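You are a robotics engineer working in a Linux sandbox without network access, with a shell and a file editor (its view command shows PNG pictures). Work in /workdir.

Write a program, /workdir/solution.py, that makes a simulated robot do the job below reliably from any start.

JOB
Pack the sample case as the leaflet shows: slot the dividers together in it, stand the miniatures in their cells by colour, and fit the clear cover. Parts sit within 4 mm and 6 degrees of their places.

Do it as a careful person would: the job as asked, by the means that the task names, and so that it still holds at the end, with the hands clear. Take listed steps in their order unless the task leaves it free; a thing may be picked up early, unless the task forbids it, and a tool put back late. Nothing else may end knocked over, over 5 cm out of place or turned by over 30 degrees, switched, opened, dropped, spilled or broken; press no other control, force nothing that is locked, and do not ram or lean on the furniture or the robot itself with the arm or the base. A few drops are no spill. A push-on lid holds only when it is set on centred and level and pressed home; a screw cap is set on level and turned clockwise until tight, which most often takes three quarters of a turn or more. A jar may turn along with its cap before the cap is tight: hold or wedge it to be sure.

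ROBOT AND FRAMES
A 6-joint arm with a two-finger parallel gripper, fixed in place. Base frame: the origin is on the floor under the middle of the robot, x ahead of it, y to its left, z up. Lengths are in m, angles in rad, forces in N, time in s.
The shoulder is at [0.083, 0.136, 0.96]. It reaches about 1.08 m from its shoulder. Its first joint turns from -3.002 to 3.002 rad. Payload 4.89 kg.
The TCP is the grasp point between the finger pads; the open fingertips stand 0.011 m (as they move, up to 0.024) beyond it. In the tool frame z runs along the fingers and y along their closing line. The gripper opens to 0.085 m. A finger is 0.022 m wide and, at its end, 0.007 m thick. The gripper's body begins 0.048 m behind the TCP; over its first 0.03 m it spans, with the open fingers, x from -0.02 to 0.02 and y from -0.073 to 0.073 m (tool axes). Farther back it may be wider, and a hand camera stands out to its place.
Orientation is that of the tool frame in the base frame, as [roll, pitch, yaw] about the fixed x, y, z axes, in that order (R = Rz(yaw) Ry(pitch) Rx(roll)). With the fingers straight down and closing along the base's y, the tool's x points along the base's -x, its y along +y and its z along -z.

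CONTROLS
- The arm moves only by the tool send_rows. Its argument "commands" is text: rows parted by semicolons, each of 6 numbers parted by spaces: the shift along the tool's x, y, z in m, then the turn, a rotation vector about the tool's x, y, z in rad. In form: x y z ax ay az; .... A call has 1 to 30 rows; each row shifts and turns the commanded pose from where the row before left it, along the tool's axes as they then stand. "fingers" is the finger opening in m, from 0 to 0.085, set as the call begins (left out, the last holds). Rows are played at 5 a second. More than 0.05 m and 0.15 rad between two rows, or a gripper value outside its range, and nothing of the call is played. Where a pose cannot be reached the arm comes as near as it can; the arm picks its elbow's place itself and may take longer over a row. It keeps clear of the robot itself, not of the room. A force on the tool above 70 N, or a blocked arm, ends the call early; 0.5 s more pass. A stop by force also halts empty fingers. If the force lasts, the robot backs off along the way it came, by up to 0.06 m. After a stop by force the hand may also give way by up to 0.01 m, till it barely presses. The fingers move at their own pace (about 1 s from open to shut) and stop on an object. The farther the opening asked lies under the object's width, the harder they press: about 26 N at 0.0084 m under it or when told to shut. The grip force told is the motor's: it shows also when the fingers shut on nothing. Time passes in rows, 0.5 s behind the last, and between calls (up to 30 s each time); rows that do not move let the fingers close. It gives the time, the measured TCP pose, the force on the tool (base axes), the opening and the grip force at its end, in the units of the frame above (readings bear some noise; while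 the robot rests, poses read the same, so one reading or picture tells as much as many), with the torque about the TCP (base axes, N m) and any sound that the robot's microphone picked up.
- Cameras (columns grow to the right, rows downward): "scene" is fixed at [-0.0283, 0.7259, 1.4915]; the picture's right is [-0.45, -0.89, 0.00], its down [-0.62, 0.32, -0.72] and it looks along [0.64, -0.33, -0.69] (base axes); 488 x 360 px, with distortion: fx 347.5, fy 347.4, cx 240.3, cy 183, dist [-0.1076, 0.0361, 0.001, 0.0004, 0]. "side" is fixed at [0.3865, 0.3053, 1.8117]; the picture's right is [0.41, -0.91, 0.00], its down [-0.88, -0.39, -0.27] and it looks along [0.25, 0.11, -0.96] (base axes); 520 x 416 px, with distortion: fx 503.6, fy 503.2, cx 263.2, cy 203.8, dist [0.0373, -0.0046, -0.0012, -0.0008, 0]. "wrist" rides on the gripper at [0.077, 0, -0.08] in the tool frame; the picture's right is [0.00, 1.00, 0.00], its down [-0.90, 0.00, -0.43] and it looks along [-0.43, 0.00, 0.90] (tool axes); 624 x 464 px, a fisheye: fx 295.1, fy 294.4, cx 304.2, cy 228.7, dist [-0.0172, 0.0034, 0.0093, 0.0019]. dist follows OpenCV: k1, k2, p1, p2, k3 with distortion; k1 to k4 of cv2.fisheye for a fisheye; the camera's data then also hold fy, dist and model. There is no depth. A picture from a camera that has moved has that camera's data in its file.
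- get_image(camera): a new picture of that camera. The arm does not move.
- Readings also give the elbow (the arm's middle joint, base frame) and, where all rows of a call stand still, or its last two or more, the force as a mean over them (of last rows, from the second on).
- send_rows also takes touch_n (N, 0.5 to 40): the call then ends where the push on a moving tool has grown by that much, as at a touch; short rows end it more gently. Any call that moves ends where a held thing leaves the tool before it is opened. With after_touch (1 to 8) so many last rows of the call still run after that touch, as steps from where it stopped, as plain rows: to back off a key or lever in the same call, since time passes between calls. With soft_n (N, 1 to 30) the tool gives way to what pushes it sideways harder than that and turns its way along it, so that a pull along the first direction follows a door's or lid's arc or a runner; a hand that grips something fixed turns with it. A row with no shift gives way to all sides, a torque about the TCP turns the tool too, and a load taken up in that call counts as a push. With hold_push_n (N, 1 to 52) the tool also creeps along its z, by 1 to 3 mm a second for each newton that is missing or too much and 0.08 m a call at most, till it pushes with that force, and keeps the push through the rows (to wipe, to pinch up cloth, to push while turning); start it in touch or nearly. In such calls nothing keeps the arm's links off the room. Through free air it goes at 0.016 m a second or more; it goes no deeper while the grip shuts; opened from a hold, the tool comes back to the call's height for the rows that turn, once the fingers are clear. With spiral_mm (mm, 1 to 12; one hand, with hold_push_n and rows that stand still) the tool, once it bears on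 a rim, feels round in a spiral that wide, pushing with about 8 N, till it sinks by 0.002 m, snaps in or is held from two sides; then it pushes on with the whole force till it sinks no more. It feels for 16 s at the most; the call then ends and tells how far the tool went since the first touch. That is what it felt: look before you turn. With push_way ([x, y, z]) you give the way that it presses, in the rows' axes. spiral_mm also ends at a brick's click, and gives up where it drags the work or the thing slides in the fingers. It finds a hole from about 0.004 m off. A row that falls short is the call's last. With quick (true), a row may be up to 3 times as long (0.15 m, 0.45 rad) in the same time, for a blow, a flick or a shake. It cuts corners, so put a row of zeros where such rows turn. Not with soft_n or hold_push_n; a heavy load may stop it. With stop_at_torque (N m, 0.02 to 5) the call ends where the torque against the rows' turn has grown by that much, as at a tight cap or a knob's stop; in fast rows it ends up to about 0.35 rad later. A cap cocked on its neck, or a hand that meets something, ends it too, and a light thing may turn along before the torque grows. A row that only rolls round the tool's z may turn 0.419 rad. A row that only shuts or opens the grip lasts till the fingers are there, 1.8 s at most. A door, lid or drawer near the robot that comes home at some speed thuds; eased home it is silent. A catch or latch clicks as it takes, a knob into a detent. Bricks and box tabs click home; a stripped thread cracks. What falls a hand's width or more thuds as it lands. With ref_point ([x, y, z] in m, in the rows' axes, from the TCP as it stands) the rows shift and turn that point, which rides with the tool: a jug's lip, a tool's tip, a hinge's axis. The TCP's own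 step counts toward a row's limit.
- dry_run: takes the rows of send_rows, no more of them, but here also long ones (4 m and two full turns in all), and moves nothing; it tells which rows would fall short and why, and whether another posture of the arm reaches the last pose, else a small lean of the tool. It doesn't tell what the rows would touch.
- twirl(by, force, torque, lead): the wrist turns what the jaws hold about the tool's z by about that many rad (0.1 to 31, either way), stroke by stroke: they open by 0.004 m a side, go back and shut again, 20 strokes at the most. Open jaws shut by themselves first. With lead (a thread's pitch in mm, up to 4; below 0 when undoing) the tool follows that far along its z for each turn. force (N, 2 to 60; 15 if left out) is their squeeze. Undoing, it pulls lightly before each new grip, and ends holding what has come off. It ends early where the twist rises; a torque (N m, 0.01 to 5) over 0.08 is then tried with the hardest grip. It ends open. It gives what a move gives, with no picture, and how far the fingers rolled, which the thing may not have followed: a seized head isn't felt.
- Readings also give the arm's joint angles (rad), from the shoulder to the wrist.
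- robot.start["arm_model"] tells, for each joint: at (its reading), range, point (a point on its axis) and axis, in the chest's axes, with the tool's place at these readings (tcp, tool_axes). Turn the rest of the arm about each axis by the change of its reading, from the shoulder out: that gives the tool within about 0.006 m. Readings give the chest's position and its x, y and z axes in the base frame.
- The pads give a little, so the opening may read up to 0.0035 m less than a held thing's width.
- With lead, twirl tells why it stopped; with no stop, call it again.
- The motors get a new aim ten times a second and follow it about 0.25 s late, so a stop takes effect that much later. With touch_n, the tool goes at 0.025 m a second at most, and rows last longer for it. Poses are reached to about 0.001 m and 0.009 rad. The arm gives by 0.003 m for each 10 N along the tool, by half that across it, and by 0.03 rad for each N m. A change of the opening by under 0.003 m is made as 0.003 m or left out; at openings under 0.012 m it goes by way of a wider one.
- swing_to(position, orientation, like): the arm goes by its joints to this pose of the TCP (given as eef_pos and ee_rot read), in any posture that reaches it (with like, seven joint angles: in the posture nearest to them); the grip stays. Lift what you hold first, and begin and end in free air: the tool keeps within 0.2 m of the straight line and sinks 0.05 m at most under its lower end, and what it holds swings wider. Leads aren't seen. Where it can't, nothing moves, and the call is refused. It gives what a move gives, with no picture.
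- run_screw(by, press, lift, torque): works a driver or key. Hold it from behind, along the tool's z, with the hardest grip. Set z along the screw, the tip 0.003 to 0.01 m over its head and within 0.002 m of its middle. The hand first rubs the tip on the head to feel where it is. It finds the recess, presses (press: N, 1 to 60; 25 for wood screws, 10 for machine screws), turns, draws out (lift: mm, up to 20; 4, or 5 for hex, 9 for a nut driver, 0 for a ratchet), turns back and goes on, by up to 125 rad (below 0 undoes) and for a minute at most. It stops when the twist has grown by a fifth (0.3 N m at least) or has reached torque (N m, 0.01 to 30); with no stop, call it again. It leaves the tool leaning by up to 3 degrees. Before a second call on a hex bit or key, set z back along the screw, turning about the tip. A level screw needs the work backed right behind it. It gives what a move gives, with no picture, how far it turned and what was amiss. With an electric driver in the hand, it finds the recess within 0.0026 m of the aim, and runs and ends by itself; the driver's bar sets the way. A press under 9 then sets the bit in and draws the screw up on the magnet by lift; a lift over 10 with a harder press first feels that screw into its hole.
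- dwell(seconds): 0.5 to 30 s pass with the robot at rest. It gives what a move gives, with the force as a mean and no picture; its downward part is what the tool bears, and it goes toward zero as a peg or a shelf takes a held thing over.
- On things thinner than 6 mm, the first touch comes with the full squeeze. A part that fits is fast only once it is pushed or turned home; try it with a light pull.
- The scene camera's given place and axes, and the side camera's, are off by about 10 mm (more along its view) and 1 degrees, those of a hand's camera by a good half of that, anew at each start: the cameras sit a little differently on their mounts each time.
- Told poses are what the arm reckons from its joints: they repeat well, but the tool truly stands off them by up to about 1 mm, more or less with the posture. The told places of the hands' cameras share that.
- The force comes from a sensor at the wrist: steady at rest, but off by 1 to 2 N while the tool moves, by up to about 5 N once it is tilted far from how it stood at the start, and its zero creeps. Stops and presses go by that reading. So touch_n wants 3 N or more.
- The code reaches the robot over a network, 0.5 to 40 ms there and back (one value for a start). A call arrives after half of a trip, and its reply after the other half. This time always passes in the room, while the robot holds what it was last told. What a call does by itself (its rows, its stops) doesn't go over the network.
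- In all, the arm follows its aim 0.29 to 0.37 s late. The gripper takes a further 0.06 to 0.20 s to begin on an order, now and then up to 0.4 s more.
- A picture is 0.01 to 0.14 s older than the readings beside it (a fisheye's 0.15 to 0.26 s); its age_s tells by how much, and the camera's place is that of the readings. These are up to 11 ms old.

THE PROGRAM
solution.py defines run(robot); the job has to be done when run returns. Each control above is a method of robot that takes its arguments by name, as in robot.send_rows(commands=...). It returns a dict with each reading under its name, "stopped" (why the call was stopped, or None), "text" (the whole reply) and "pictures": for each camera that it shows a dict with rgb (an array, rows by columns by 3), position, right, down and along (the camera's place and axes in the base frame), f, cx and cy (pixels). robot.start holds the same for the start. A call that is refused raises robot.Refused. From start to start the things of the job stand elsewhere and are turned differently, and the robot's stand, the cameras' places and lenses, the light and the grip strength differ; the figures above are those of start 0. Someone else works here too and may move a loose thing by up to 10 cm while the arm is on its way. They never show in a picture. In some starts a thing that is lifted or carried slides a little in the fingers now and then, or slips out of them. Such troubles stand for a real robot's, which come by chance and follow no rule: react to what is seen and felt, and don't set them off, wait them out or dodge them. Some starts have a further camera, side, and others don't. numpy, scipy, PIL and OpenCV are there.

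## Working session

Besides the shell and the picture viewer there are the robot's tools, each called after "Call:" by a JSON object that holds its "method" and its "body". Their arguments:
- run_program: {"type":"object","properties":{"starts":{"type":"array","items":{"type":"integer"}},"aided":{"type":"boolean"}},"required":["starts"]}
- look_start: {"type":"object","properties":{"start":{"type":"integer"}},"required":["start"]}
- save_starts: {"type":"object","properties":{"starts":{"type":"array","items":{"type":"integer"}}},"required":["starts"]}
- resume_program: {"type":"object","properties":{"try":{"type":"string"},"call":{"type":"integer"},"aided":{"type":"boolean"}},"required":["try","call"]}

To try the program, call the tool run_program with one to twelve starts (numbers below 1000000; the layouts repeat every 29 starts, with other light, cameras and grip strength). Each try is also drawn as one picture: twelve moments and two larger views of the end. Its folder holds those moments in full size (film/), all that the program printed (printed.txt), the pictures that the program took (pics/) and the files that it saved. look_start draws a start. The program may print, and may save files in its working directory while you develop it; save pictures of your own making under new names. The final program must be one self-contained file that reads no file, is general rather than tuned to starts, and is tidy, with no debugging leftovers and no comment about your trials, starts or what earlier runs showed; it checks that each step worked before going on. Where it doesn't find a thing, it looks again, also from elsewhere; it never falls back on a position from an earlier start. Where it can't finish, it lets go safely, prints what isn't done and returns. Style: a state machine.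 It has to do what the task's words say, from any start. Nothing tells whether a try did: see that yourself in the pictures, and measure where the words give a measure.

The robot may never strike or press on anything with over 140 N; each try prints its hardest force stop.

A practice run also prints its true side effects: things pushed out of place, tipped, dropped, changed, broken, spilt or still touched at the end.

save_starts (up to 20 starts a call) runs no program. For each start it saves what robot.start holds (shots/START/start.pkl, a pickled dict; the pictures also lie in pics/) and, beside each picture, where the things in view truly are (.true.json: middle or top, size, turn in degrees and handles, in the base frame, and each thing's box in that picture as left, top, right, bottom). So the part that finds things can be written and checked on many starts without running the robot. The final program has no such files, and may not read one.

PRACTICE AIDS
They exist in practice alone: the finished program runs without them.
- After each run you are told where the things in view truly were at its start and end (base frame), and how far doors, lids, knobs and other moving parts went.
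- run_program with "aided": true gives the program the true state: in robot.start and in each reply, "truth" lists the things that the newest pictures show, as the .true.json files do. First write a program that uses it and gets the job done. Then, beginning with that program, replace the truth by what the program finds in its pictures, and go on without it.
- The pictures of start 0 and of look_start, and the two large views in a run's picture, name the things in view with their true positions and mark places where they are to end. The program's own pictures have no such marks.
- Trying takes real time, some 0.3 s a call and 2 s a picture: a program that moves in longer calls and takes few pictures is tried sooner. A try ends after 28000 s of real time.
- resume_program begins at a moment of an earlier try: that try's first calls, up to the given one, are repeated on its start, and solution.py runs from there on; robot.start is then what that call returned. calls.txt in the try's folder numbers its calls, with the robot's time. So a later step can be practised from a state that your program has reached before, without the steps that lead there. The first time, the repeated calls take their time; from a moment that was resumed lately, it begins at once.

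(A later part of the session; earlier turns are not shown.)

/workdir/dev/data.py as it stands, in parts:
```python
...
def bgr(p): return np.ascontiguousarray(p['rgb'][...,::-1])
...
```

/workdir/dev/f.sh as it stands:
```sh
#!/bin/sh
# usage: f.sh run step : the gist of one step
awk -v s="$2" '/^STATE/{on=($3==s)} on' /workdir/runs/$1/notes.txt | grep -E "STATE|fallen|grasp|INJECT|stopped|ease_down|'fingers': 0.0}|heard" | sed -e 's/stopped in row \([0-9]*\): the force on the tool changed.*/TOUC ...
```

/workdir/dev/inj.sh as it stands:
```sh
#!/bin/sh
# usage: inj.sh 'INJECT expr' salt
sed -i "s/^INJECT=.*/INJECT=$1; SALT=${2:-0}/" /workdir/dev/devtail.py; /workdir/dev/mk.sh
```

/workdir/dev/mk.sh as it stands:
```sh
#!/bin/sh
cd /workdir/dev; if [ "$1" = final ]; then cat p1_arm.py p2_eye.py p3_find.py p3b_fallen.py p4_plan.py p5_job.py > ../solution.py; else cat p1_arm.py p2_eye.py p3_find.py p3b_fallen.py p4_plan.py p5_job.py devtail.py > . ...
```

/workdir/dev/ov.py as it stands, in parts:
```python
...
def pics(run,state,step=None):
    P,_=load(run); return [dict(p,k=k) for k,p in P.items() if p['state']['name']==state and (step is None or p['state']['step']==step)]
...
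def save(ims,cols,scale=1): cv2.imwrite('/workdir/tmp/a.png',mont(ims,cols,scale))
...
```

View /workdir/tmp/b.png

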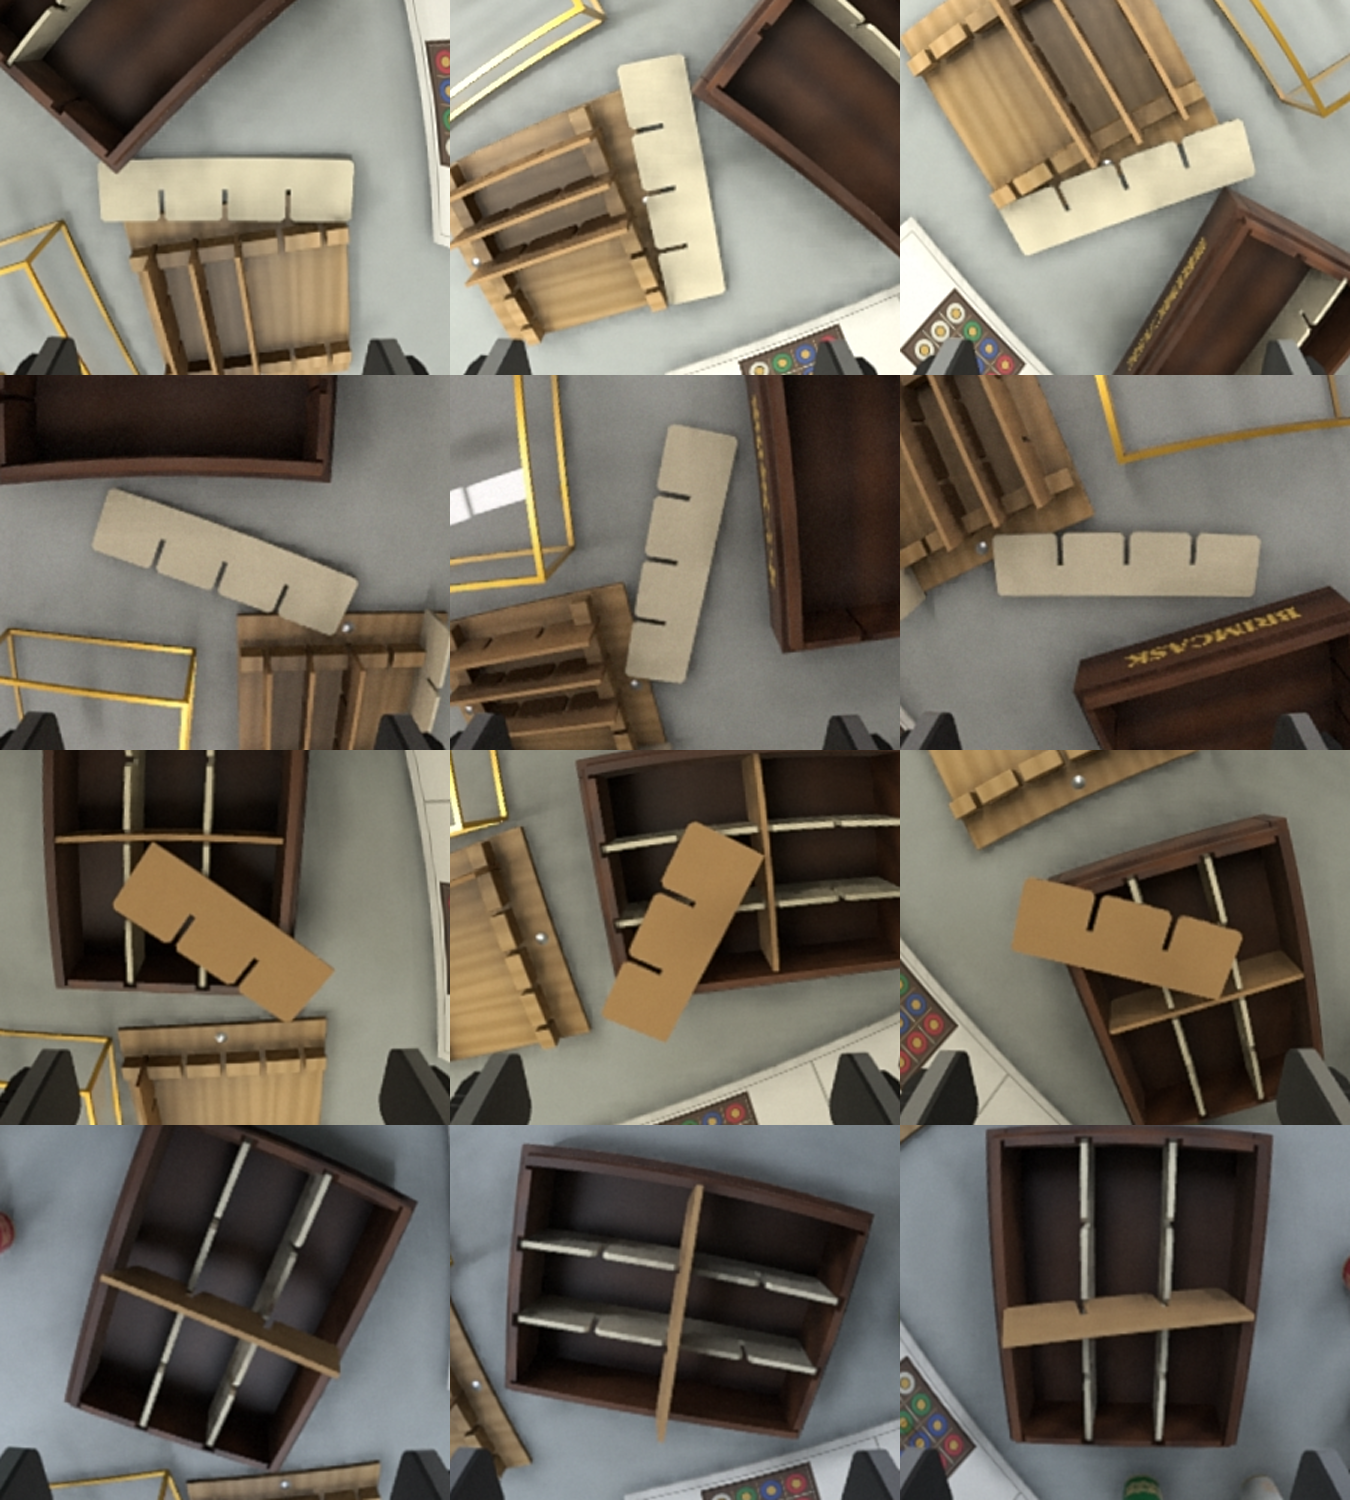

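View /workdir/tmp/a.png

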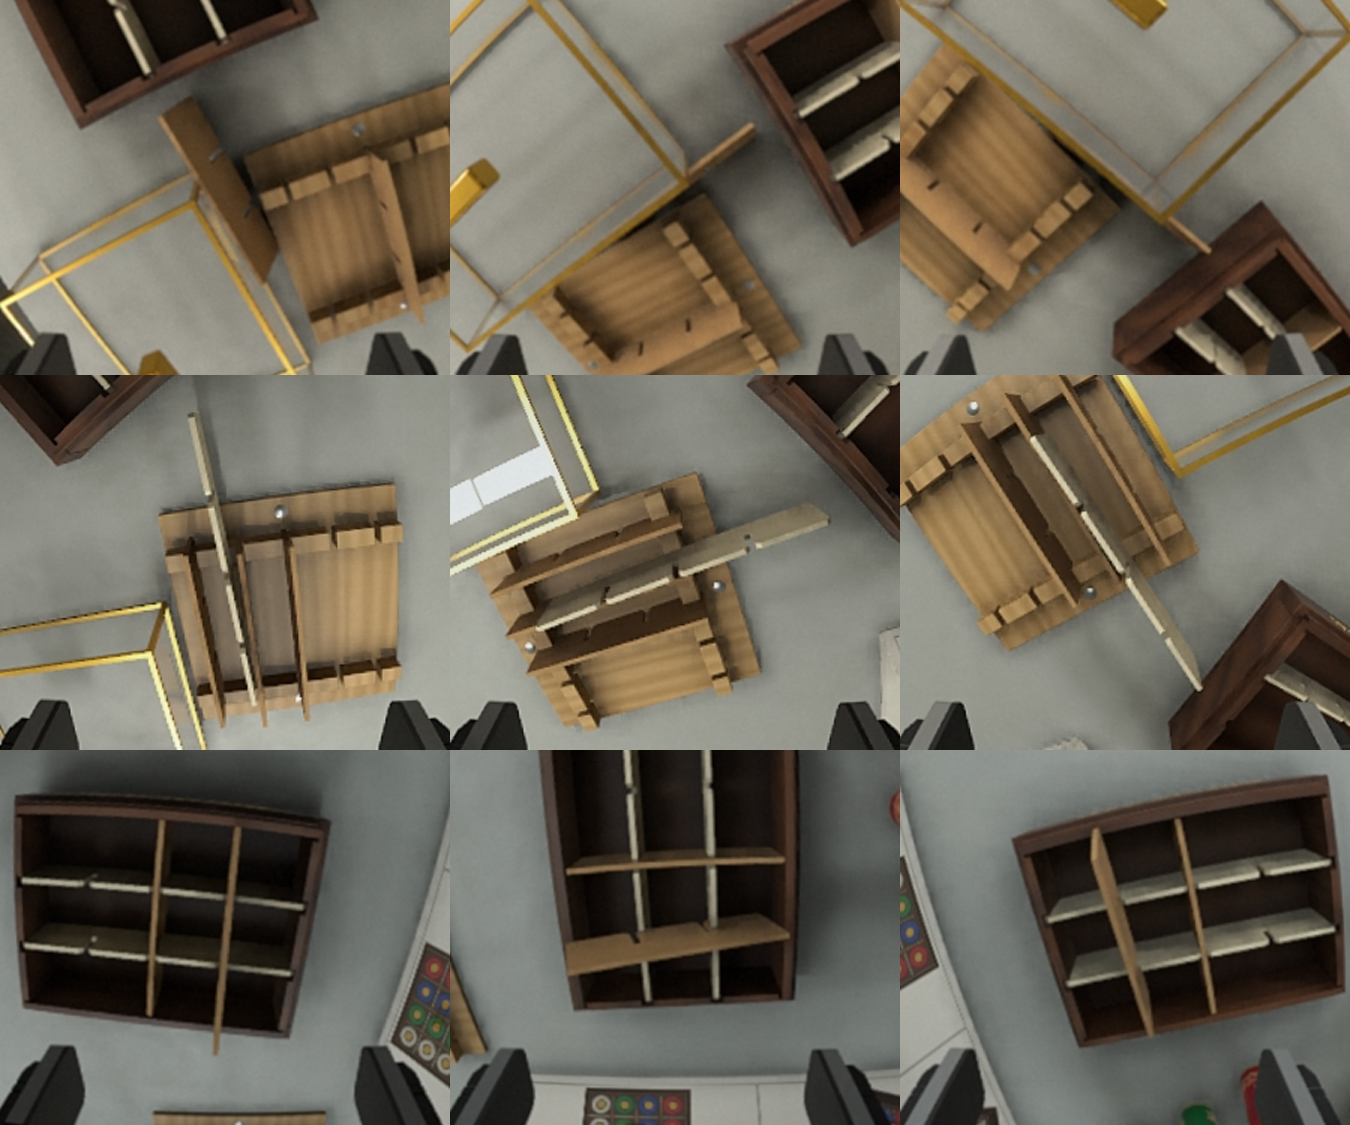

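```bash
cd /workdir/dev; cat t37.py | head -30; python3 t37.py 2>&1 | tail -30
```

```text
from data import *
import os,re
tot=0
for r in sorted(glob.glob('/workdir/runs/0*_*')):
    if not os.path.exists(r+'/log.pkl') or not os.path.exists(r+'/notes.txt'): continue
    if 'INJECT' in open(r+'/notes.txt').read(): continue
    log=pickle.load(open(r+'/log.pkl','rb')); st=None; grip=None; ev=[]; n=0
    for k,kw,rep in log:
        if k=='state': st=kw
        elif rep and 'eef_pos' in rep and k!='start':
            if kw.get('fingers')==0.0 and rep['gripper_width']>0.0015 and st and st['name'] in('take',): grip=rep; n+=1
            if rep.get('stopped') and 'left the tool' in rep['stopped'] and grip:
                d=np.array(rep['eef_pos'])-grip['eef_pos']
                ev.append('%s%s %s dt%.1f up%.0f side%.0f'%(st['kind'],st['step'],st['name'],rep['clock']-grip['clock'],d[2]*1e3,np.hypot(*d[:2])*1e3))
    tot+=1
    if ev: print(os.path.basename(r),n,ev)
print(tot)
012_start14 13 ['blue10 carry dt4.6 up120 side465']
014_start29 21 ['short4 carry dt2.6 up118 side31']
014_start34 21 ['blue8 carry dt3.0 up125 side72', 'green11 carry dt2.6 up125 side12', 'white14 take dt1.5 up20 side0']
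016_start41 20 ['short2 carry dt2.2 up119 side1', 'blue9 take dt1.3 up20 side0']
016_start46 20 ['red5 carry dt3.0 up125 side72', 'red7 carry dt2.9 up125 side60']
016_start48 19 ['blue10 take dt1.5 up20 side0']
46
```

```bash
cd /workdir/dev; sed -i 's/^GATHER=.*/GATHER=False/' devtail.py; ./inj.sh '[]'; grep -n "^INJECT\|^STOP\|^GATHER" devtail.py
```

```text
1661 ../solution.py
5:INJECT=[]; SALT=0
6:STOP=99
7:GATHER=False
```

Call:
{"method": "run_program", "body": {"starts": [52,53,54,55,56,57,58,59,60,61,79]}}

```text
start 52: the program ran to its end; ended at 847 s after 464 calls; force stops 0; side effects: none; picture: runs/020_start52/film.png
truly, at the start (base frame, m): sample case middle [0.632, 0.396, 0.767], turned -38.0 degrees; long divider middle [0.87, 0.304, 0.768], turned -45.0 degrees; long divider middle [0.891, 0.326, 0.768], turned -45.0 degrees; short divider middle [0.806, 0.241, 0.768], turned -45.0 degrees; short divider middle [0.827, 0.262, 0.768], turned -45.0 degrees; short divider middle [0.848, 0.283, 0.768], turned -45.0 degrees; red miniature middle [0.439, 0.657, 0.789], turned 176.0 degrees; red miniature middle [0.244, 0.639, 0.789], turned 46.0 degrees; red miniature middle [0.521, 0.548, 0.789], turned -60.0 degrees; blue miniature middle [0.167, 0.639, 0.789], turned 45.0 degrees; blue miniature middle [0.242, 0.539, 0.789], turned 0.0 degrees; blue miniature middle [0.511, 0.706, 0.789], turned -49.0 degrees; green miniature middle [0.293, 0.695, 0.789], turned 60.0 degrees; green miniature middle [0.547, 0.619, 0.789], turned 39.0 degrees; green miniature middle [0.45, 0.428, 0.789], turned 97.0 degrees; white miniature middle [0.496, 0.83, 0.789], turned -45.0 degrees
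truly, at the end (base frame, m): sample case middle [0.634, 0.397, 0.767], turned -37.0 degrees; long divider middle [0.621, 0.38, 0.77], turned -37.0 degrees; long divider middle [0.647, 0.415, 0.77], turned -37.0 degrees; short divider middle [0.634, 0.397, 0.77], turned 54.0 degrees; short divider middle [0.599, 0.424, 0.77], turned 53.0 degrees; short divider middle [0.669, 0.371, 0.77], turned 53.0 degrees; red miniature middle [0.583, 0.437, 0.797], turned 140.0 degrees; red miniature middle [0.609, 0.473, 0.797], turned -4.0 degrees; red miniature middle [0.557, 0.402, 0.797], turned -80.0 degrees; blue miniature middle [0.645, 0.447, 0.797], turned -11.0 degrees; blue miniature middle [0.617, 0.412, 0.797], turned -48.0 degrees; blue miniature middle [0.59, 0.376, 0.797], turned -81.0 degrees; green miniature middle [0.679, 0.42, 0.797], turned 12.0 degrees; green miniature middle [0.653, 0.385, 0.797], turned 14.0 degrees; green miniature middle [0.627, 0.349, 0.797], turned 73.0 degrees; white miniature middle [0.714, 0.393, 0.797], turned -84.0 degrees
drops {}
The case is packed and covered.
MB 403 calls 464 pics 109 real 657 repeats {'carry0': 2, 'carry1': 2, 'carry2': 2, 'carry3': 2, 'carry4': 2, 'approach5': 2, 'take5': 2, 'carry5': 2, 'choose5': 2, 'approach12': 2, 'take12': 2, 'carry12': 2, 'choose12': 2, 'survey16': 2, 'take_stock16': 2, 'inspect16': 2, 'choose16': 3}

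start 53: the program ran to its end; ended at 661 s after 379 calls; force stops 0; side effects: none; picture: runs/020_start53/film.png
truly, at the start (base frame, m): sample case middle [0.645, 0.463, 0.767], turned -118.0 degrees; long divider middle [0.87, 0.375, 0.768], turned -45.0 degrees; long divider middle [0.891, 0.396, 0.768], turned -45.0 degrees; short divider middle [0.806, 0.311, 0.768], turned -45.0 degrees; short divider middle [0.827, 0.332, 0.768], turned -45.0 degrees; short divider middle [0.849, 0.354, 0.768], turned -45.0 degrees; red miniature middle [0.459, 0.678, 0.789], turned -139.0 degrees; red miniature middle [0.284, 0.762, 0.789], turned -171.0 degrees; red miniature middle [0.486, 0.594, 0.789], turned 21.0 degrees; blue miniature middle [0.194, 0.652, 0.789], turned 115.0 degrees; blue miniature middle [0.393, 0.623, 0.789], turned -59.0 degrees; blue miniature middle [0.624, 0.752, 0.789], turned -130.0 degrees; green miniature middle [0.439, 0.741, 0.789], turned 144.0 degrees; green miniature middle [0.578, 0.657, 0.789], turned -10.0 degrees; green miniature middle [0.417, 0.49, 0.789], turned 84.0 degrees; white miniature middle [0.657, 0.846, 0.789], turned -63.0 degrees
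truly, at the end (base frame, m): sample case middle [0.646, 0.465, 0.767], turned -118.0 degrees; long divider middle [0.627, 0.475, 0.77], turned 62.0 degrees; long divider middle [0.665, 0.455, 0.77], turned 62.0 degrees; short divider middle [0.646, 0.465, 0.77], turned -28.0 degrees; short divider middle [0.666, 0.503, 0.77], turned -28.0 degrees; short divider middle [0.625, 0.426, 0.77], turned -28.0 degrees; red miniature middle [0.677, 0.524, 0.797], turned -167.0 degrees; red miniature middle [0.715, 0.501, 0.797], turned 147.0 degrees; red miniature middle [0.639, 0.542, 0.797], turned -2.0 degrees; blue miniature middle [0.697, 0.463, 0.797], turned 69.0 degrees; blue miniature middle [0.656, 0.486, 0.797], turned -89.0 degrees; blue miniature middle [0.618, 0.505, 0.797], turned -151.0 degrees; green miniature middle [0.674, 0.424, 0.797], turned 112.0 degrees; green miniature middle [0.635, 0.446, 0.797], turned -30.0 degrees; green miniature middle [0.598, 0.467, 0.797], turned 62.0 degrees; white miniature middle [0.653, 0.387, 0.797], turned -86.0 degrees
drops {}
The case is packed and covered.
MB 288 calls 379 pics 68 real 496 repeats {'carry0': 2, 'carry1': 2, 'carry2': 2, 'carry3': 2, 'carry4': 2, 'approach13': 2, 'choose13': 2}

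start 54: the program ran to its end; ended at 678 s after 385 calls; force stops 0; side effects: none; picture: runs/020_start54/film.png
truly, at the start (base frame, m): sample case middle [0.612, 0.267, 0.767], turned -88.0 degrees; long divider middle [0.905, 0.198, 0.768], turned -45.0 degrees; long divider middle [0.933, 0.212, 0.768], turned -44.0 degrees; short divider middle [0.841, 0.134, 0.768], turned -45.0 degrees; short divider middle [0.863, 0.156, 0.768], turned -45.0 degrees; short divider middle [0.884, 0.177, 0.768], turned -45.0 degrees; red miniature middle [0.51, 0.502, 0.789], turned 71.0 degrees; red miniature middle [0.354, 0.529, 0.789], turned 78.0 degrees; red miniature middle [0.536, 0.443, 0.789], turned -136.0 degrees; blue miniature middle [0.263, 0.552, 0.789], turned -163.0 degrees; blue miniature middle [0.325, 0.414, 0.789], turned -41.0 degrees; blue miniature middle [0.566, 0.603, 0.789], turned 69.0 degrees; green miniature middle [0.39, 0.635, 0.789], turned -35.0 degrees; green miniature middle [0.654, 0.507, 0.789], turned -131.0 degrees; green miniature middle [0.483, 0.401, 0.789], turned -129.0 degrees; white miniature middle [0.333, 0.599, 0.789], turned 28.0 degrees
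truly, at the end (base frame, m): sample case middle [0.612, 0.267, 0.767], turned -87.0 degrees; long divider middle [0.59, 0.266, 0.77], turned 93.0 degrees; long divider middle [0.634, 0.268, 0.77], turned 93.0 degrees; short divider middle [0.612, 0.267, 0.77], turned 3.0 degrees; short divider middle [0.61, 0.311, 0.77], turned 2.0 degrees; short divider middle [0.613, 0.224, 0.77], turned 2.0 degrees; red miniature middle [0.609, 0.333, 0.797], turned 41.0 degrees; red miniature middle [0.653, 0.335, 0.797], turned 35.0 degrees; red miniature middle [0.565, 0.33, 0.797], turned -162.0 degrees; blue miniature middle [0.655, 0.291, 0.797], turned 145.0 degrees; blue miniature middle [0.568, 0.286, 0.797], turned -81.0 degrees; blue miniature middle [0.612, 0.289, 0.797], turned 36.0 degrees; green miniature middle [0.657, 0.248, 0.797], turned -80.0 degrees; green miniature middle [0.614, 0.245, 0.797], turned -153.0 degrees; green miniature middle [0.57, 0.243, 0.797], turned -153.0 degrees; white miniature middle [0.658, 0.204, 0.797], turned -35.0 degrees
drops {}
The case is packed and covered.
MB 283 calls 385 pics 69 real 530 repeats {'carry0': 2, 'carry1': 2, 'carry2': 2, 'carry3': 2, 'carry4': 2, 'approach16': 3, 'choose16': 3}

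start 55: the program ran to its end; ended at 632 s after 376 calls; force stops 0; side effects: none; picture: runs/020_start55/film.png
truly, at the start (base frame, m): sample case middle [0.596, 0.518, 0.767], turned -108.0 degrees; long divider middle [0.87, 0.375, 0.768], turned -45.0 degrees; long divider middle [0.891, 0.396, 0.768], turned -45.0 degrees; short divider middle [0.806, 0.311, 0.768], turned -45.0 degrees; short divider middle [0.827, 0.333, 0.768], turned -45.0 degrees; short divider middle [0.848, 0.354, 0.768], turned -45.0 degrees; red miniature middle [0.423, 0.703, 0.789], turned -44.0 degrees; red miniature middle [0.264, 0.744, 0.789], turned 91.0 degrees; red miniature middle [0.464, 0.62, 0.789], turned 10.0 degrees; blue miniature middle [0.235, 0.663, 0.789], turned -7.0 degrees; blue miniature middle [0.253, 0.578, 0.789], turned -30.0 degrees; blue miniature middle [0.467, 0.759, 0.789], turned -108.0 degrees; green miniature middle [0.39, 0.777, 0.789], turned -22.0 degrees; green miniature middle [0.535, 0.733, 0.789], turned 89.0 degrees; green miniature middle [0.389, 0.487, 0.789], turned 153.0 degrees; white miniature middle [0.311, 0.836, 0.789], turned 35.0 degrees
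truly, at the end (base frame, m): sample case middle [0.597, 0.518, 0.767], turned -108.0 degrees; long divider middle [0.576, 0.525, 0.77], turned 72.0 degrees; long divider middle [0.618, 0.511, 0.77], turned 72.0 degrees; short divider middle [0.597, 0.518, 0.77], turned -18.0 degrees; short divider middle [0.61, 0.559, 0.77], turned -18.0 degrees; short divider middle [0.583, 0.476, 0.77], turned -18.0 degrees; red miniature middle [0.618, 0.581, 0.797], turned -65.0 degrees; red miniature middle [0.659, 0.567, 0.797], turned 43.0 degrees; red miniature middle [0.577, 0.595, 0.797], turned -5.0 degrees; blue miniature middle [0.646, 0.524, 0.797], turned -56.0 degrees; blue miniature middle [0.605, 0.54, 0.797], turned -59.0 degrees; blue miniature middle [0.564, 0.553, 0.797], turned -128.0 degrees; green miniature middle [0.634, 0.484, 0.797], turned -62.0 degrees; green miniature middle [0.59, 0.497, 0.797], turned 59.0 degrees; green miniature middle [0.549, 0.511, 0.797], turned 139.0 degrees; white miniature middle [0.618, 0.441, 0.797], turned -11.0 degrees
drops {}
The case is packed and covered.
MB 284 calls 376 pics 68 real 491 repeats {'carry0': 2, 'carry1': 2, 'carry2': 2, 'carry3': 2, 'carry4': 2, 'approach13': 2, 'choose13': 2}

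start 56: the program ran to its end; ended at 752 s after 431 calls; force stops 0; side effects: none; picture: runs/020_start56/film.png
truly, at the start (base frame, m): sample case middle [0.682, 0.493, 0.767], turned -175.0 degrees; long divider middle [0.94, 0.304, 0.768], turned -45.0 degrees; long divider middle [0.962, 0.325, 0.768], turned -45.0 degrees; short divider middle [0.877, 0.24, 0.768], turned -45.0 degrees; short divider middle [0.898, 0.262, 0.768], turned -45.0 degrees; short divider middle [0.919, 0.283, 0.768], turned -45.0 degrees; red miniature middle [0.44, 0.679, 0.789], turned -64.0 degrees; red miniature middle [0.305, 0.658, 0.789], turned -139.0 degrees; red miniature middle [0.501, 0.638, 0.789], turned 60.0 degrees; blue miniature middle [0.38, 0.54, 0.789], turned -153.0 degrees; blue miniature middle [0.304, 0.557, 0.789], turned -85.0 degrees; blue miniature middle [0.523, 0.572, 0.789], turned -62.0 degrees; green miniature middle [0.352, 0.716, 0.789], turned 7.0 degrees; green miniature middle [0.58, 0.651, 0.789], turned -107.0 degrees; green miniature middle [0.506, 0.418, 0.789], turned -64.0 degrees; white miniature middle [0.588, 0.817, 0.789], turned 157.0 degrees
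truly, at the end (base frame, m): sample case middle [0.681, 0.494, 0.767], turned -174.0 degrees; long divider middle [0.683, 0.473, 0.77], turned 6.0 degrees; long divider middle [0.679, 0.516, 0.77], turned 6.0 degrees; short divider middle [0.638, 0.491, 0.77], turned 95.0 degrees; short divider middle [0.681, 0.494, 0.77], turned 95.0 degrees; short divider middle [0.725, 0.498, 0.77], turned 95.0 degrees; red miniature middle [0.616, 0.488, 0.797], turned -89.0 degrees; red miniature middle [0.611, 0.533, 0.797], turned -173.0 degrees; red miniature middle [0.62, 0.444, 0.797], turned 33.0 degrees; blue miniature middle [0.66, 0.492, 0.797], turned -177.0 degrees; blue miniature middle [0.657, 0.536, 0.797], turned -116.0 degrees; blue miniature middle [0.664, 0.448, 0.797], turned -93.0 degrees; green miniature middle [0.699, 0.542, 0.797], turned -26.0 degrees; green miniature middle [0.704, 0.497, 0.797], turned -122.0 degrees; green miniature middle [0.708, 0.452, 0.797], turned -87.0 degrees; white miniature middle [0.744, 0.545, 0.797], turned 136.0 degrees
drops {}
The case is packed and covered.
MB 360 calls 431 pics 89 real 561 repeats {'carry0': 2, 'carry1': 2, 'carry2': 2, 'carry3': 2, 'carry4': 2, 'approach5': 2, 'take5': 2, 'carry5': 2, 'choose5': 2, 'approach14': 2, 'take14': 2, 'carry14': 2, 'choose14': 2}

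start 57: the program ran to its end; ended at 590 s after 322 calls; force stops 0; side effects: none; picture: runs/020_start57/film.png
truly, at the start (base frame, m): sample case middle [0.633, 0.538, 0.767], turned 142.0 degrees; long divider middle [0.87, 0.375, 0.768], turned -45.0 degrees; long divider middle [0.891, 0.396, 0.768], turned -45.0 degrees; short divider middle [0.806, 0.311, 0.768], turned -45.0 degrees; short divider middle [0.827, 0.332, 0.768], turned -45.0 degrees; short divider middle [0.849, 0.354, 0.768], turned -45.0 degrees; red miniature middle [0.384, 0.718, 0.789], turned -12.0 degrees; red miniature middle [0.262, 0.666, 0.789], turned -49.0 degrees; red miniature middle [0.508, 0.627, 0.789], turned -97.0 degrees; blue miniature middle [0.232, 0.749, 0.789], turned 105.0 degrees; blue miniature middle [0.246, 0.594, 0.789], turned -50.0 degrees; blue miniature middle [0.438, 0.778, 0.789], turned -34.0 degrees; green miniature middle [0.349, 0.79, 0.789], turned -128.0 degrees; green miniature middle [0.565, 0.704, 0.789], turned 172.0 degrees; green miniature middle [0.395, 0.578, 0.789], turned 50.0 degrees; white miniature middle [0.484, 0.9, 0.789], turned -174.0 degrees
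truly, at the end (base frame, m): sample case middle [0.634, 0.539, 0.767], turned 142.0 degrees; long divider middle [0.62, 0.522, 0.77], turned -38.0 degrees; long divider middle [0.647, 0.556, 0.77], turned -38.0 degrees; short divider middle [0.599, 0.566, 0.77], turned 52.0 degrees; short divider middle [0.633, 0.539, 0.77], turned 52.0 degrees; short divider middle [0.834, 0.338, 0.763], turned -45.0 degrees; red miniature middle [0.384, 0.718, 0.789], turned -12.0 degrees; red miniature middle [0.262, 0.666, 0.789], turned -49.0 degrees; red miniature middle [0.508, 0.627, 0.789], turned -97.0 degrees; blue miniature middle [0.232, 0.749, 0.789], turned 105.0 degrees; blue miniature middle [0.246, 0.594, 0.789], turned -50.0 degrees; blue miniature middle [0.438, 0.778, 0.789], turned -34.0 degrees; green miniature middle [0.349, 0.79, 0.789], turned -128.0 degrees; green miniature middle [0.565, 0.704, 0.789], turned 172.0 degrees; green miniature middle [0.395, 0.578, 0.789], turned 50.0 degrees; white miniature middle [0.484, 0.9, 0.789], turned -174.0 degrees
drops {}
Cannot finish: too many tries to read the rack
Not in place: short divider, red miniature, red miniature, red miniature, blue miniature, blue miniature, blue miniature, green miniature, green miniature, green miniature, white miniature, white miniature, white miniature, cover
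MB 404 calls 322 pics 106 real 504 repeats {'carry0': 2, 'carry1': 2, 'carry2': 2, 'approach3': 2, 'take3': 2, 'carry3': 3, 'choose3': 2, 'survey4': 9, 'take_stock4': 9, 'read_rack4': 9, 'choose4': 8}

start 58: the program ran to its end; ended at 822 s after 454 calls; force stops 0; side effects: none; picture: runs/020_start58/film.png
truly, at the start (base frame, m): sample case middle [0.655, 0.373, 0.767], turned 109.0 degrees; long divider middle [0.935, 0.309, 0.768], turned -45.0 degrees; long divider middle [0.962, 0.325, 0.768], turned -45.0 degrees; short divider middle [0.877, 0.24, 0.768], turned -45.0 degrees; short divider middle [0.898, 0.262, 0.768], turned -45.0 degrees; short divider middle [0.919, 0.283, 0.768], turned -45.0 degrees; red miniature middle [0.584, 0.626, 0.789], turned 143.0 degrees; red miniature middle [0.333, 0.69, 0.789], turned 51.0 degrees; red miniature middle [0.562, 0.507, 0.789], turned 58.0 degrees; blue miniature middle [0.326, 0.58, 0.789], turned -39.0 degrees; blue miniature middle [0.379, 0.499, 0.789], turned -74.0 degrees; blue miniature middle [0.469, 0.642, 0.789], turned -63.0 degrees; green miniature middle [0.519, 0.693, 0.789], turned -127.0 degrees; green miniature middle [0.728, 0.514, 0.789], turned -108.0 degrees; green miniature middle [0.523, 0.576, 0.789], turned -57.0 degrees; white miniature middle [0.435, 0.759, 0.789], turned -20.0 degrees
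truly, at the end (base frame, m): sample case middle [0.656, 0.373, 0.767], turned 109.0 degrees; long divider middle [0.635, 0.366, 0.77], turned 109.0 degrees; long divider middle [0.677, 0.38, 0.77], turned 109.0 degrees; short divider middle [0.656, 0.373, 0.77], turned 19.0 degrees; short divider middle [0.642, 0.414, 0.77], turned 19.0 degrees; short divider middle [0.67, 0.331, 0.77], turned 19.0 degrees; red miniature middle [0.635, 0.436, 0.797], turned 131.0 degrees; red miniature middle [0.678, 0.449, 0.797], turned 1.0 degrees; red miniature middle [0.594, 0.421, 0.797], turned 47.0 degrees; blue miniature middle [0.692, 0.409, 0.797], turned -85.0 degrees; blue miniature middle [0.608, 0.381, 0.797], turned -112.0 degrees; blue miniature middle [0.649, 0.393, 0.797], turned -104.0 degrees; green miniature middle [0.705, 0.366, 0.797], turned -165.0 degrees; green miniature middle [0.622, 0.338, 0.797], turned -126.0 degrees; green miniature middle [0.663, 0.352, 0.797], turned -90.0 degrees; white miniature middle [0.72, 0.326, 0.797], turned -66.0 degrees
drops {}
The case is packed and covered.
MB 369 calls 454 pics 85 real 604 repeats {'carry0': 2, 'carry1': 2, 'carry2': 2, 'carry3': 2, 'carry4': 2, 'approach13': 2, 'choose13': 2, 'approach16': 2, 'take16': 4, 'carry16': 2, 'choose16': 4, 'size_up16': 2, 'set_aside16': 2}

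start 59: the program ran to its end; ended at 729 s after 395 calls; force stops 0; side effects: none; picture: runs/020_start59/film.png
truly, at the start (base frame, m): sample case middle [0.616, 0.464, 0.767], turned 27.0 degrees; long divider middle [0.87, 0.375, 0.768], turned -45.0 degrees; long divider middle [0.891, 0.396, 0.768], turned -45.0 degrees; short divider middle [0.806, 0.311, 0.768], turned -45.0 degrees; short divider middle [0.827, 0.332, 0.768], turned -45.0 degrees; short divider middle [0.849, 0.354, 0.768], turned -45.0 degrees; red miniature middle [0.385, 0.69, 0.789], turned 82.0 degrees; red miniature middle [0.298, 0.681, 0.789], turned -10.0 degrees; red miniature middle [0.573, 0.635, 0.789], turned 114.0 degrees; blue miniature middle [0.247, 0.588, 0.789], turned 24.0 degrees; blue miniature middle [0.305, 0.546, 0.789], turned 73.0 degrees; blue miniature middle [0.529, 0.819, 0.789], turned -11.0 degrees; green miniature middle [0.339, 0.749, 0.789], turned -36.0 degrees; green miniature middle [0.493, 0.727, 0.789], turned -45.0 degrees; green miniature middle [0.492, 0.556, 0.789], turned 100.0 degrees; white miniature middle [0.47, 0.864, 0.789], turned 179.0 degrees
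truly, at the end (base frame, m): sample case middle [0.615, 0.464, 0.767], turned 28.0 degrees; long divider middle [0.626, 0.445, 0.77], turned 28.0 degrees; long divider middle [0.605, 0.484, 0.77], turned 28.0 degrees; short divider middle [0.616, 0.465, 0.77], turned 118.0 degrees; short divider middle [0.577, 0.445, 0.77], turned 118.0 degrees; short divider middle [0.655, 0.485, 0.77], turned 118.0 degrees; red miniature middle [0.557, 0.434, 0.797], turned 44.0 degrees; red miniature middle [0.537, 0.473, 0.797], turned -51.0 degrees; red miniature middle [0.578, 0.396, 0.797], turned 91.0 degrees; blue miniature middle [0.598, 0.456, 0.797], turned -20.0 degrees; blue miniature middle [0.618, 0.417, 0.797], turned 35.0 degrees; blue miniature middle [0.575, 0.494, 0.797], turned -43.0 degrees; green miniature middle [0.616, 0.515, 0.797], turned -78.0 degrees; green miniature middle [0.636, 0.476, 0.797], turned -77.0 degrees; green miniature middle [0.656, 0.436, 0.797], turned 76.0 degrees; white miniature middle [0.653, 0.536, 0.797], turned 157.0 degrees
drops {}
The case is packed and covered.
MB 347 calls 395 pics 78 real 541 repeats {'carry0': 2, 'carry1': 2, 'carry2': 2, 'carry3': 2, 'carry4': 2, 'choose10': 2, 'approach13': 2, 'choose13': 2}

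start 60: the program ran to its end; ended at 688 s after 376 calls; force stops 0; side effects: none; picture: runs/020_start60/film.png
truly, at the start (base frame, m): sample case middle [0.611, 0.4, 0.767], turned -69.0 degrees; long divider middle [0.868, 0.305, 0.768], turned -45.0 degrees; long divider middle [0.891, 0.326, 0.768], turned -45.0 degrees; short divider middle [0.806, 0.241, 0.768], turned -45.0 degrees; short divider middle [0.827, 0.262, 0.768], turned -45.0 degrees; short divider middle [0.848, 0.283, 0.768], turned -45.0 degrees; red miniature middle [0.394, 0.634, 0.789], turned -21.0 degrees; red miniature middle [0.279, 0.593, 0.789], turned 111.0 degrees; red miniature middle [0.491, 0.54, 0.789], turned -93.0 degrees; blue miniature middle [0.238, 0.648, 0.789], turned -97.0 degrees; blue miniature middle [0.326, 0.446, 0.789], turned -9.0 degrees; blue miniature middle [0.521, 0.73, 0.789], turned -153.0 degrees; green miniature middle [0.363, 0.706, 0.789], turned 154.0 degrees; green miniature middle [0.544, 0.597, 0.789], turned -50.0 degrees; green miniature middle [0.448, 0.478, 0.789], turned -15.0 degrees; white miniature middle [0.438, 0.825, 0.789], turned 29.0 degrees
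truly, at the end (base frame, m): sample case middle [0.614, 0.401, 0.767], turned -69.0 degrees; long divider middle [0.593, 0.393, 0.77], turned 111.0 degrees; long divider middle [0.634, 0.409, 0.77], turned 111.0 degrees; short divider middle [0.614, 0.401, 0.77], turned 21.0 degrees; short divider middle [0.598, 0.442, 0.77], turned 21.0 degrees; short divider middle [0.629, 0.36, 0.77], turned 21.0 degrees; red miniature middle [0.59, 0.463, 0.797], turned -48.0 degrees; red miniature middle [0.631, 0.478, 0.797], turned 78.0 degrees; red miniature middle [0.548, 0.446, 0.797], turned -108.0 degrees; blue miniature middle [0.647, 0.438, 0.797], turned -151.0 degrees; blue miniature middle [0.566, 0.406, 0.797], turned -47.0 degrees; blue miniature middle [0.606, 0.421, 0.797], turned 170.0 degrees; green miniature middle [0.663, 0.397, 0.797], turned 108.0 degrees; green miniature middle [0.624, 0.381, 0.797], turned -79.0 degrees; green miniature middle [0.582, 0.365, 0.797], turned -45.0 degrees; white miniature middle [0.679, 0.355, 0.797], turned -15.0 degrees
drops {}
The case is packed and covered.
MB 289 calls 376 pics 68 real 529 repeats {'carry0': 2, 'carry1': 2, 'carry2': 2, 'carry3': 2, 'carry4': 2, 'approach13': 2, 'choose13': 2}

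start 61: the program ran to its end; ended at 796 s after 442 calls; force stops 0; side effects: none; picture: runs/020_start61/film.png
truly, at the start (base frame, m): sample case middle [0.671, 0.369, 0.767], turned 12.0 degrees; long divider middle [0.94, 0.304, 0.768], turned -45.0 degrees; long divider middle [0.962, 0.325, 0.768], turned -45.0 degrees; short divider middle [0.877, 0.24, 0.768], turned -45.0 degrees; short divider middle [0.898, 0.262, 0.768], turned -45.0 degrees; short divider middle [0.919, 0.283, 0.768], turned -45.0 degrees; red miniature middle [0.453, 0.69, 0.789], turned -93.0 degrees; red miniature middle [0.308, 0.573, 0.789], turned -44.0 degrees; red miniature middle [0.623, 0.55, 0.789], turned -11.0 degrees; blue miniature middle [0.325, 0.642, 0.789], turned 40.0 degrees; blue miniature middle [0.374, 0.498, 0.789], turned -39.0 degrees; blue miniature middle [0.528, 0.615, 0.789], turned 10.0 degrees; green miniature middle [0.499, 0.749, 0.789], turned 42.0 degrees; green miniature middle [0.641, 0.627, 0.789], turned -33.0 degrees; green miniature middle [0.543, 0.522, 0.789], turned -61.0 degrees; white miniature middle [0.395, 0.73, 0.789], turned -49.0 degrees
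truly, at the end (base frame, m): sample case middle [0.672, 0.369, 0.767], turned 13.0 degrees; long divider middle [0.677, 0.348, 0.77], turned 12.0 degrees; long divider middle [0.667, 0.391, 0.77], turned -168.0 degrees; short divider middle [0.672, 0.369, 0.77], turned 103.0 degrees; short divider middle [0.629, 0.36, 0.77], turned 102.0 degrees; short divider middle [0.715, 0.378, 0.77], turned 102.0 degrees; red miniature middle [0.609, 0.354, 0.797], turned -126.0 degrees; red miniature middle [0.598, 0.399, 0.797], turned -83.0 degrees; red miniature middle [0.617, 0.313, 0.797], turned -43.0 degrees; blue miniature middle [0.643, 0.408, 0.797], turned 0.0 degrees; blue miniature middle [0.652, 0.366, 0.797], turned -69.0 degrees; blue miniature middle [0.662, 0.321, 0.797], turned -30.0 degrees; green miniature middle [0.685, 0.418, 0.797], turned 10.0 degrees; green miniature middle [0.694, 0.374, 0.797], turned -52.0 degrees; green miniature middle [0.704, 0.332, 0.797], turned -96.0 degrees; white miniature middle [0.729, 0.428, 0.797], turned -92.0 degrees
drops {}
The case is packed and covered.
MB 378 calls 442 pics 89 real 582 repeats {'carry0': 2, 'carry1': 2, 'carry2': 2, 'carry3': 2, 'carry4': 2, 'approach16': 2, 'take16': 2, 'carry16': 2, 'choose16': 2, 'approach17': 2, 'take17': 2, 'carry17': 2, 'choose17': 2}

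start 79: the program ran to its end; ended at 678 s after 377 calls; force stops 0; side effects: none; picture: runs/020_start79/film.png
truly, at the start (base frame, m): sample case middle [0.619, 0.293, 0.767], turned 143.0 degrees; long divider middle [0.94, 0.233, 0.768], turned -45.0 degrees; long divider middle [0.962, 0.255, 0.768], turned -45.0 degrees; short divider middle [0.877, 0.17, 0.768], turned -45.0 degrees; short divider middle [0.898, 0.191, 0.768], turned -45.0 degrees; short divider middle [0.919, 0.212, 0.768], turned -45.0 degrees; red miniature middle [0.504, 0.536, 0.789], turned -30.0 degrees; red miniature middle [0.375, 0.565, 0.789], turned -105.0 degrees; red miniature middle [0.652, 0.473, 0.789], turned 45.0 degrees; blue miniature middle [0.242, 0.565, 0.789], turned -123.0 degrees; blue miniature middle [0.289, 0.495, 0.789], turned 123.0 degrees; blue miniature middle [0.451, 0.619, 0.789], turned -69.0 degrees; green miniature middle [0.305, 0.611, 0.789], turned 80.0 degrees; green miniature middle [0.597, 0.521, 0.789], turned 143.0 degrees; green miniature middle [0.466, 0.408, 0.789], turned -47.0 degrees; white miniature middle [0.502, 0.712, 0.789], turned 148.0 degrees
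truly, at the end (base frame, m): sample case middle [0.62, 0.293, 0.767], turned 144.0 degrees; long divider middle [0.607, 0.275, 0.77], turned -36.0 degrees; long divider middle [0.634, 0.31, 0.77], turned -36.0 degrees; short divider middle [0.621, 0.293, 0.77], turned 54.0 degrees; short divider middle [0.585, 0.319, 0.77], turned 54.0 degrees; short divider middle [0.656, 0.266, 0.77], turned 53.0 degrees; red miniature middle [0.568, 0.332, 0.797], turned -57.0 degrees; red miniature middle [0.594, 0.368, 0.797], turned -142.0 degrees; red miniature middle [0.542, 0.296, 0.797], turned 29.0 degrees; blue miniature middle [0.63, 0.342, 0.797], turned -172.0 degrees; blue miniature middle [0.578, 0.271, 0.797], turned 66.0 degrees; blue miniature middle [0.604, 0.306, 0.797], turned -103.0 degrees; green miniature middle [0.665, 0.315, 0.797], turned 35.0 degrees; green miniature middle [0.64, 0.278, 0.797], turned 107.0 degrees; green miniature middle [0.614, 0.246, 0.797], turned -83.0 degrees; white miniature middle [0.701, 0.29, 0.797], turned 98.0 degrees
drops {}
The case is packed and covered.
MB 286 calls 377 pics 68 real 504 repeats {'carry0': 2, 'carry1': 2, 'carry2': 2, 'carry3': 2, 'carry4': 2, 'approach12': 2, 'choose12': 2}
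```

```bash
cd /workdir/dev; python3 t37.py | tail -8; ./f.sh 020_start57 3; echo; ./f.sh 020_start58 16; echo;  ./f.sh 020_start61 17; echo; ./f.sh 020_start52 16; echo; ./f.sh 020_start59 10; cat > t42.py <<'E'
from ov import *
ps=pics('020_start57','read_rack',4)[:2]+pics('020_start57','read_rack',3)+pics('020_start57','approach',3)
save([bgr(p) for p in ps],3,0.8); print([p['k'] for p in ps])
E
python3 t42.py
```

```text
016_start46 20 ['red5 carry dt3.0 up125 side72', 'red7 carry dt2.9 up125 side60']
016_start48 19 ['blue10 take dt1.5 up20 side0']
020_start52 20 ['red5 carry dt2.0 up44 side1', 'green12 carry dt3.0 up125 side50']
020_start56 20 ['red5 take dt1.4 up19 side0', 'white14 carry dt2.7 up125 side44']
020_start57 5 ['short3 carry dt2.5 up119 side3']
020_start58 21 ['white16 carry dt3.0 up125 side86']
020_start61 20 ['white16 carry dt3.1 up125 side78', 'cover17 carry dt3.1 up125 side69']
57
@approach @take  #127 t215 1 {'fingers': 0.0} [848.5 353.4 781.8] F [-0.42 0.18 0.53] w2.8 
@carry  #129 t217 20 [846. 355.2 901. ] F [-1. 0. 0.] w0.0 stopped in row 5: the held thing left the tool; the comman
@recover @survey @take_stock @read_rack @choose @approach @take  #149 t257 8 t5.0 [806.6 311.8 783.3] F [-1.2 0.3 0.6] w15.5 TOUCH r8
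 #150 t258 1 {'fingers': 0.0} [806.5 311.7 783.2] F [-1.11 0.22 0.03] w2.8 
@carry @square_up  #155 t268 9 t5.0 [564.3 593.7 836. ] F [-0.9 0.4 0.4] w2.8 TOUCH r9
 #156 t270 17 t20.0 [564.5 593.7 835.9] F [-0.5 -0.1 1.7] w2.8 TOUCH r9
@carry @slot_in  #169 t289 8 t6.0 [599.8 566.2 808.8] F [-0.5 0.2 0.4] w2.8 TOUCH r7
 ease_down -> 18.9 mm
 #173 t293 5 t6.0 [598.6 565.8 789.8] F [-1.1 0.4 0.7] w2.8 TOUCH r5
 ease_down -> -0.1 mm
@press_divider  #176 t299 13 {'fingers': 0.0} [598.8 565.9 846.9] F [-0.3 1. 0.7] w0.0 
 #178 t303 6 t8.0 [598.9 565.8 816. ] F [-0.1 0.9 1.2] w0.0 TOUCH r6
 ease_down -> -0.5 mm
@choose 
@approach @take  #364 t627 1 {'fingers': 0.0} [434.5 758.5 845.6] F [ 0.07 -0.12 0.65] w18.9 
@carry  #366 t630 19 [474.4 682.8 971. ] F [-0.1 -0.1 0.6] w0.0 stopped in row 6: the held thing left the tool; the c
@recover @survey @take_stock  fallen white 0.41 cap [455. 858. 764.] mid [447. 821. 764.] tilt 98
@inspect @choose @size_up  fallen white 0.70 cap [453. 857. 764.] mid [445. 818. 761.] tilt 91
 grasp lack 0.0 thick 34 tilt 1 phi 90 slant 0.00
@take  #396 t699 1 {'fingers': 0.0} [446. 820.5 776.2] F [-0.53 -0.41 0.6 ] w36.7 
@set_aside  #402 t713 6 t6.0 [324.4 578.4 775.7] F [-0.5 0.4 1.1] w36.7 TOUCH r5
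 ease_down -> 3.2 mm
@choose @size_up  fallen white 0.70 cap [313. 544. 757.] mid [328. 581. 762.] tilt 92
 grasp lack 0.0 thick 34 tilt 42 phi 50 slant 0.00
@take  #413 t737 1 {'fingers': 0.0} [322.3 568. 773.7] F [-0.93 -0.17 -0.09] w36.0 
@set_aside  #419 t753 5 t6.0 [322.6 568.1 803.6] F [-0.9 -0.8 1.1] w36.0 TOUCH r5
 ease_down -> 1.1 mm
@choose @approach @take  #427 t769 1 {'fingers': 0.0} [327. 588.9 845.7] F [-0.18 0.32 0.28] w18.9 
@carry @stand_in  #433 t784 5 t6.0 [719. 325.7 853.8] F [-0.2 -0.5 0.8] w18.9 TOUCH r5
 ease_down -> 0.1 mm
@check_miniature @choose 
@approach @take  #402 t715 1 {'fingers': 0.0} [806.4 115.3 839.9] F [-0.57 -0.92 0.9 ] w15.9 
@carry  #404 t718 14 [773.8 176.2 965.2] F [ 0.4 -1.1 0.6] w0.0 stopped in row 6: the held thing left the tool; the c
@recover @survey @take_stock @inspect @choose @approach @take  #429 t772 1 {'fingers': 0.0} [766.8 88.6 839.9] F [-0.22 -0.52 1.09] w15.9 
@carry @fit_cover  #435 t784 5 t6.0 [671.5 369.5 884.1] F [ 0.5 -0.6 -1.3] w15.9 TOUCH r5
 ease_down -> 1.0 mm
@press_cover  #438 t788 2 {'fingers': 0.0} [673.9 368.6 933.9] F [-0.5 -0.3 0.6] w0.0 
 ease_down -> 0.1 mm
@choose 
@survey @take_stock @inspect @choose @survey @take_stock @inspect @choose @approach @take  #437 t795 1 {'fingers': 0.0} [494.4 827.5 847.8] F [-0.56 -0.8 1.98] w18.8 
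@carry @stand_in  #443 t809 6 t6.0 [710.4 392.2 855.9] F [ 0. -0.1 1.4] w18.8 TOUCH r6
 ease_down -> 0.1 mm
@check_miniature @choose 
@survey @take_stock @inspect @choose @approach @take  #282 t523 1 {'fingers': 0.0} [528.1 815.8 847.4] F [-0.63 -0.2 -0.34] w18.8 
@carry @stand_in  #288 t536 5 t6.0 [572.4 492.2 855.2] F [-0.1 -0.5 -0.4] w18.8 TOUCH r5
 ease_down -> -0.2 mm
@check_miniature @choose ['43', '51', '32', '24', '33']
```

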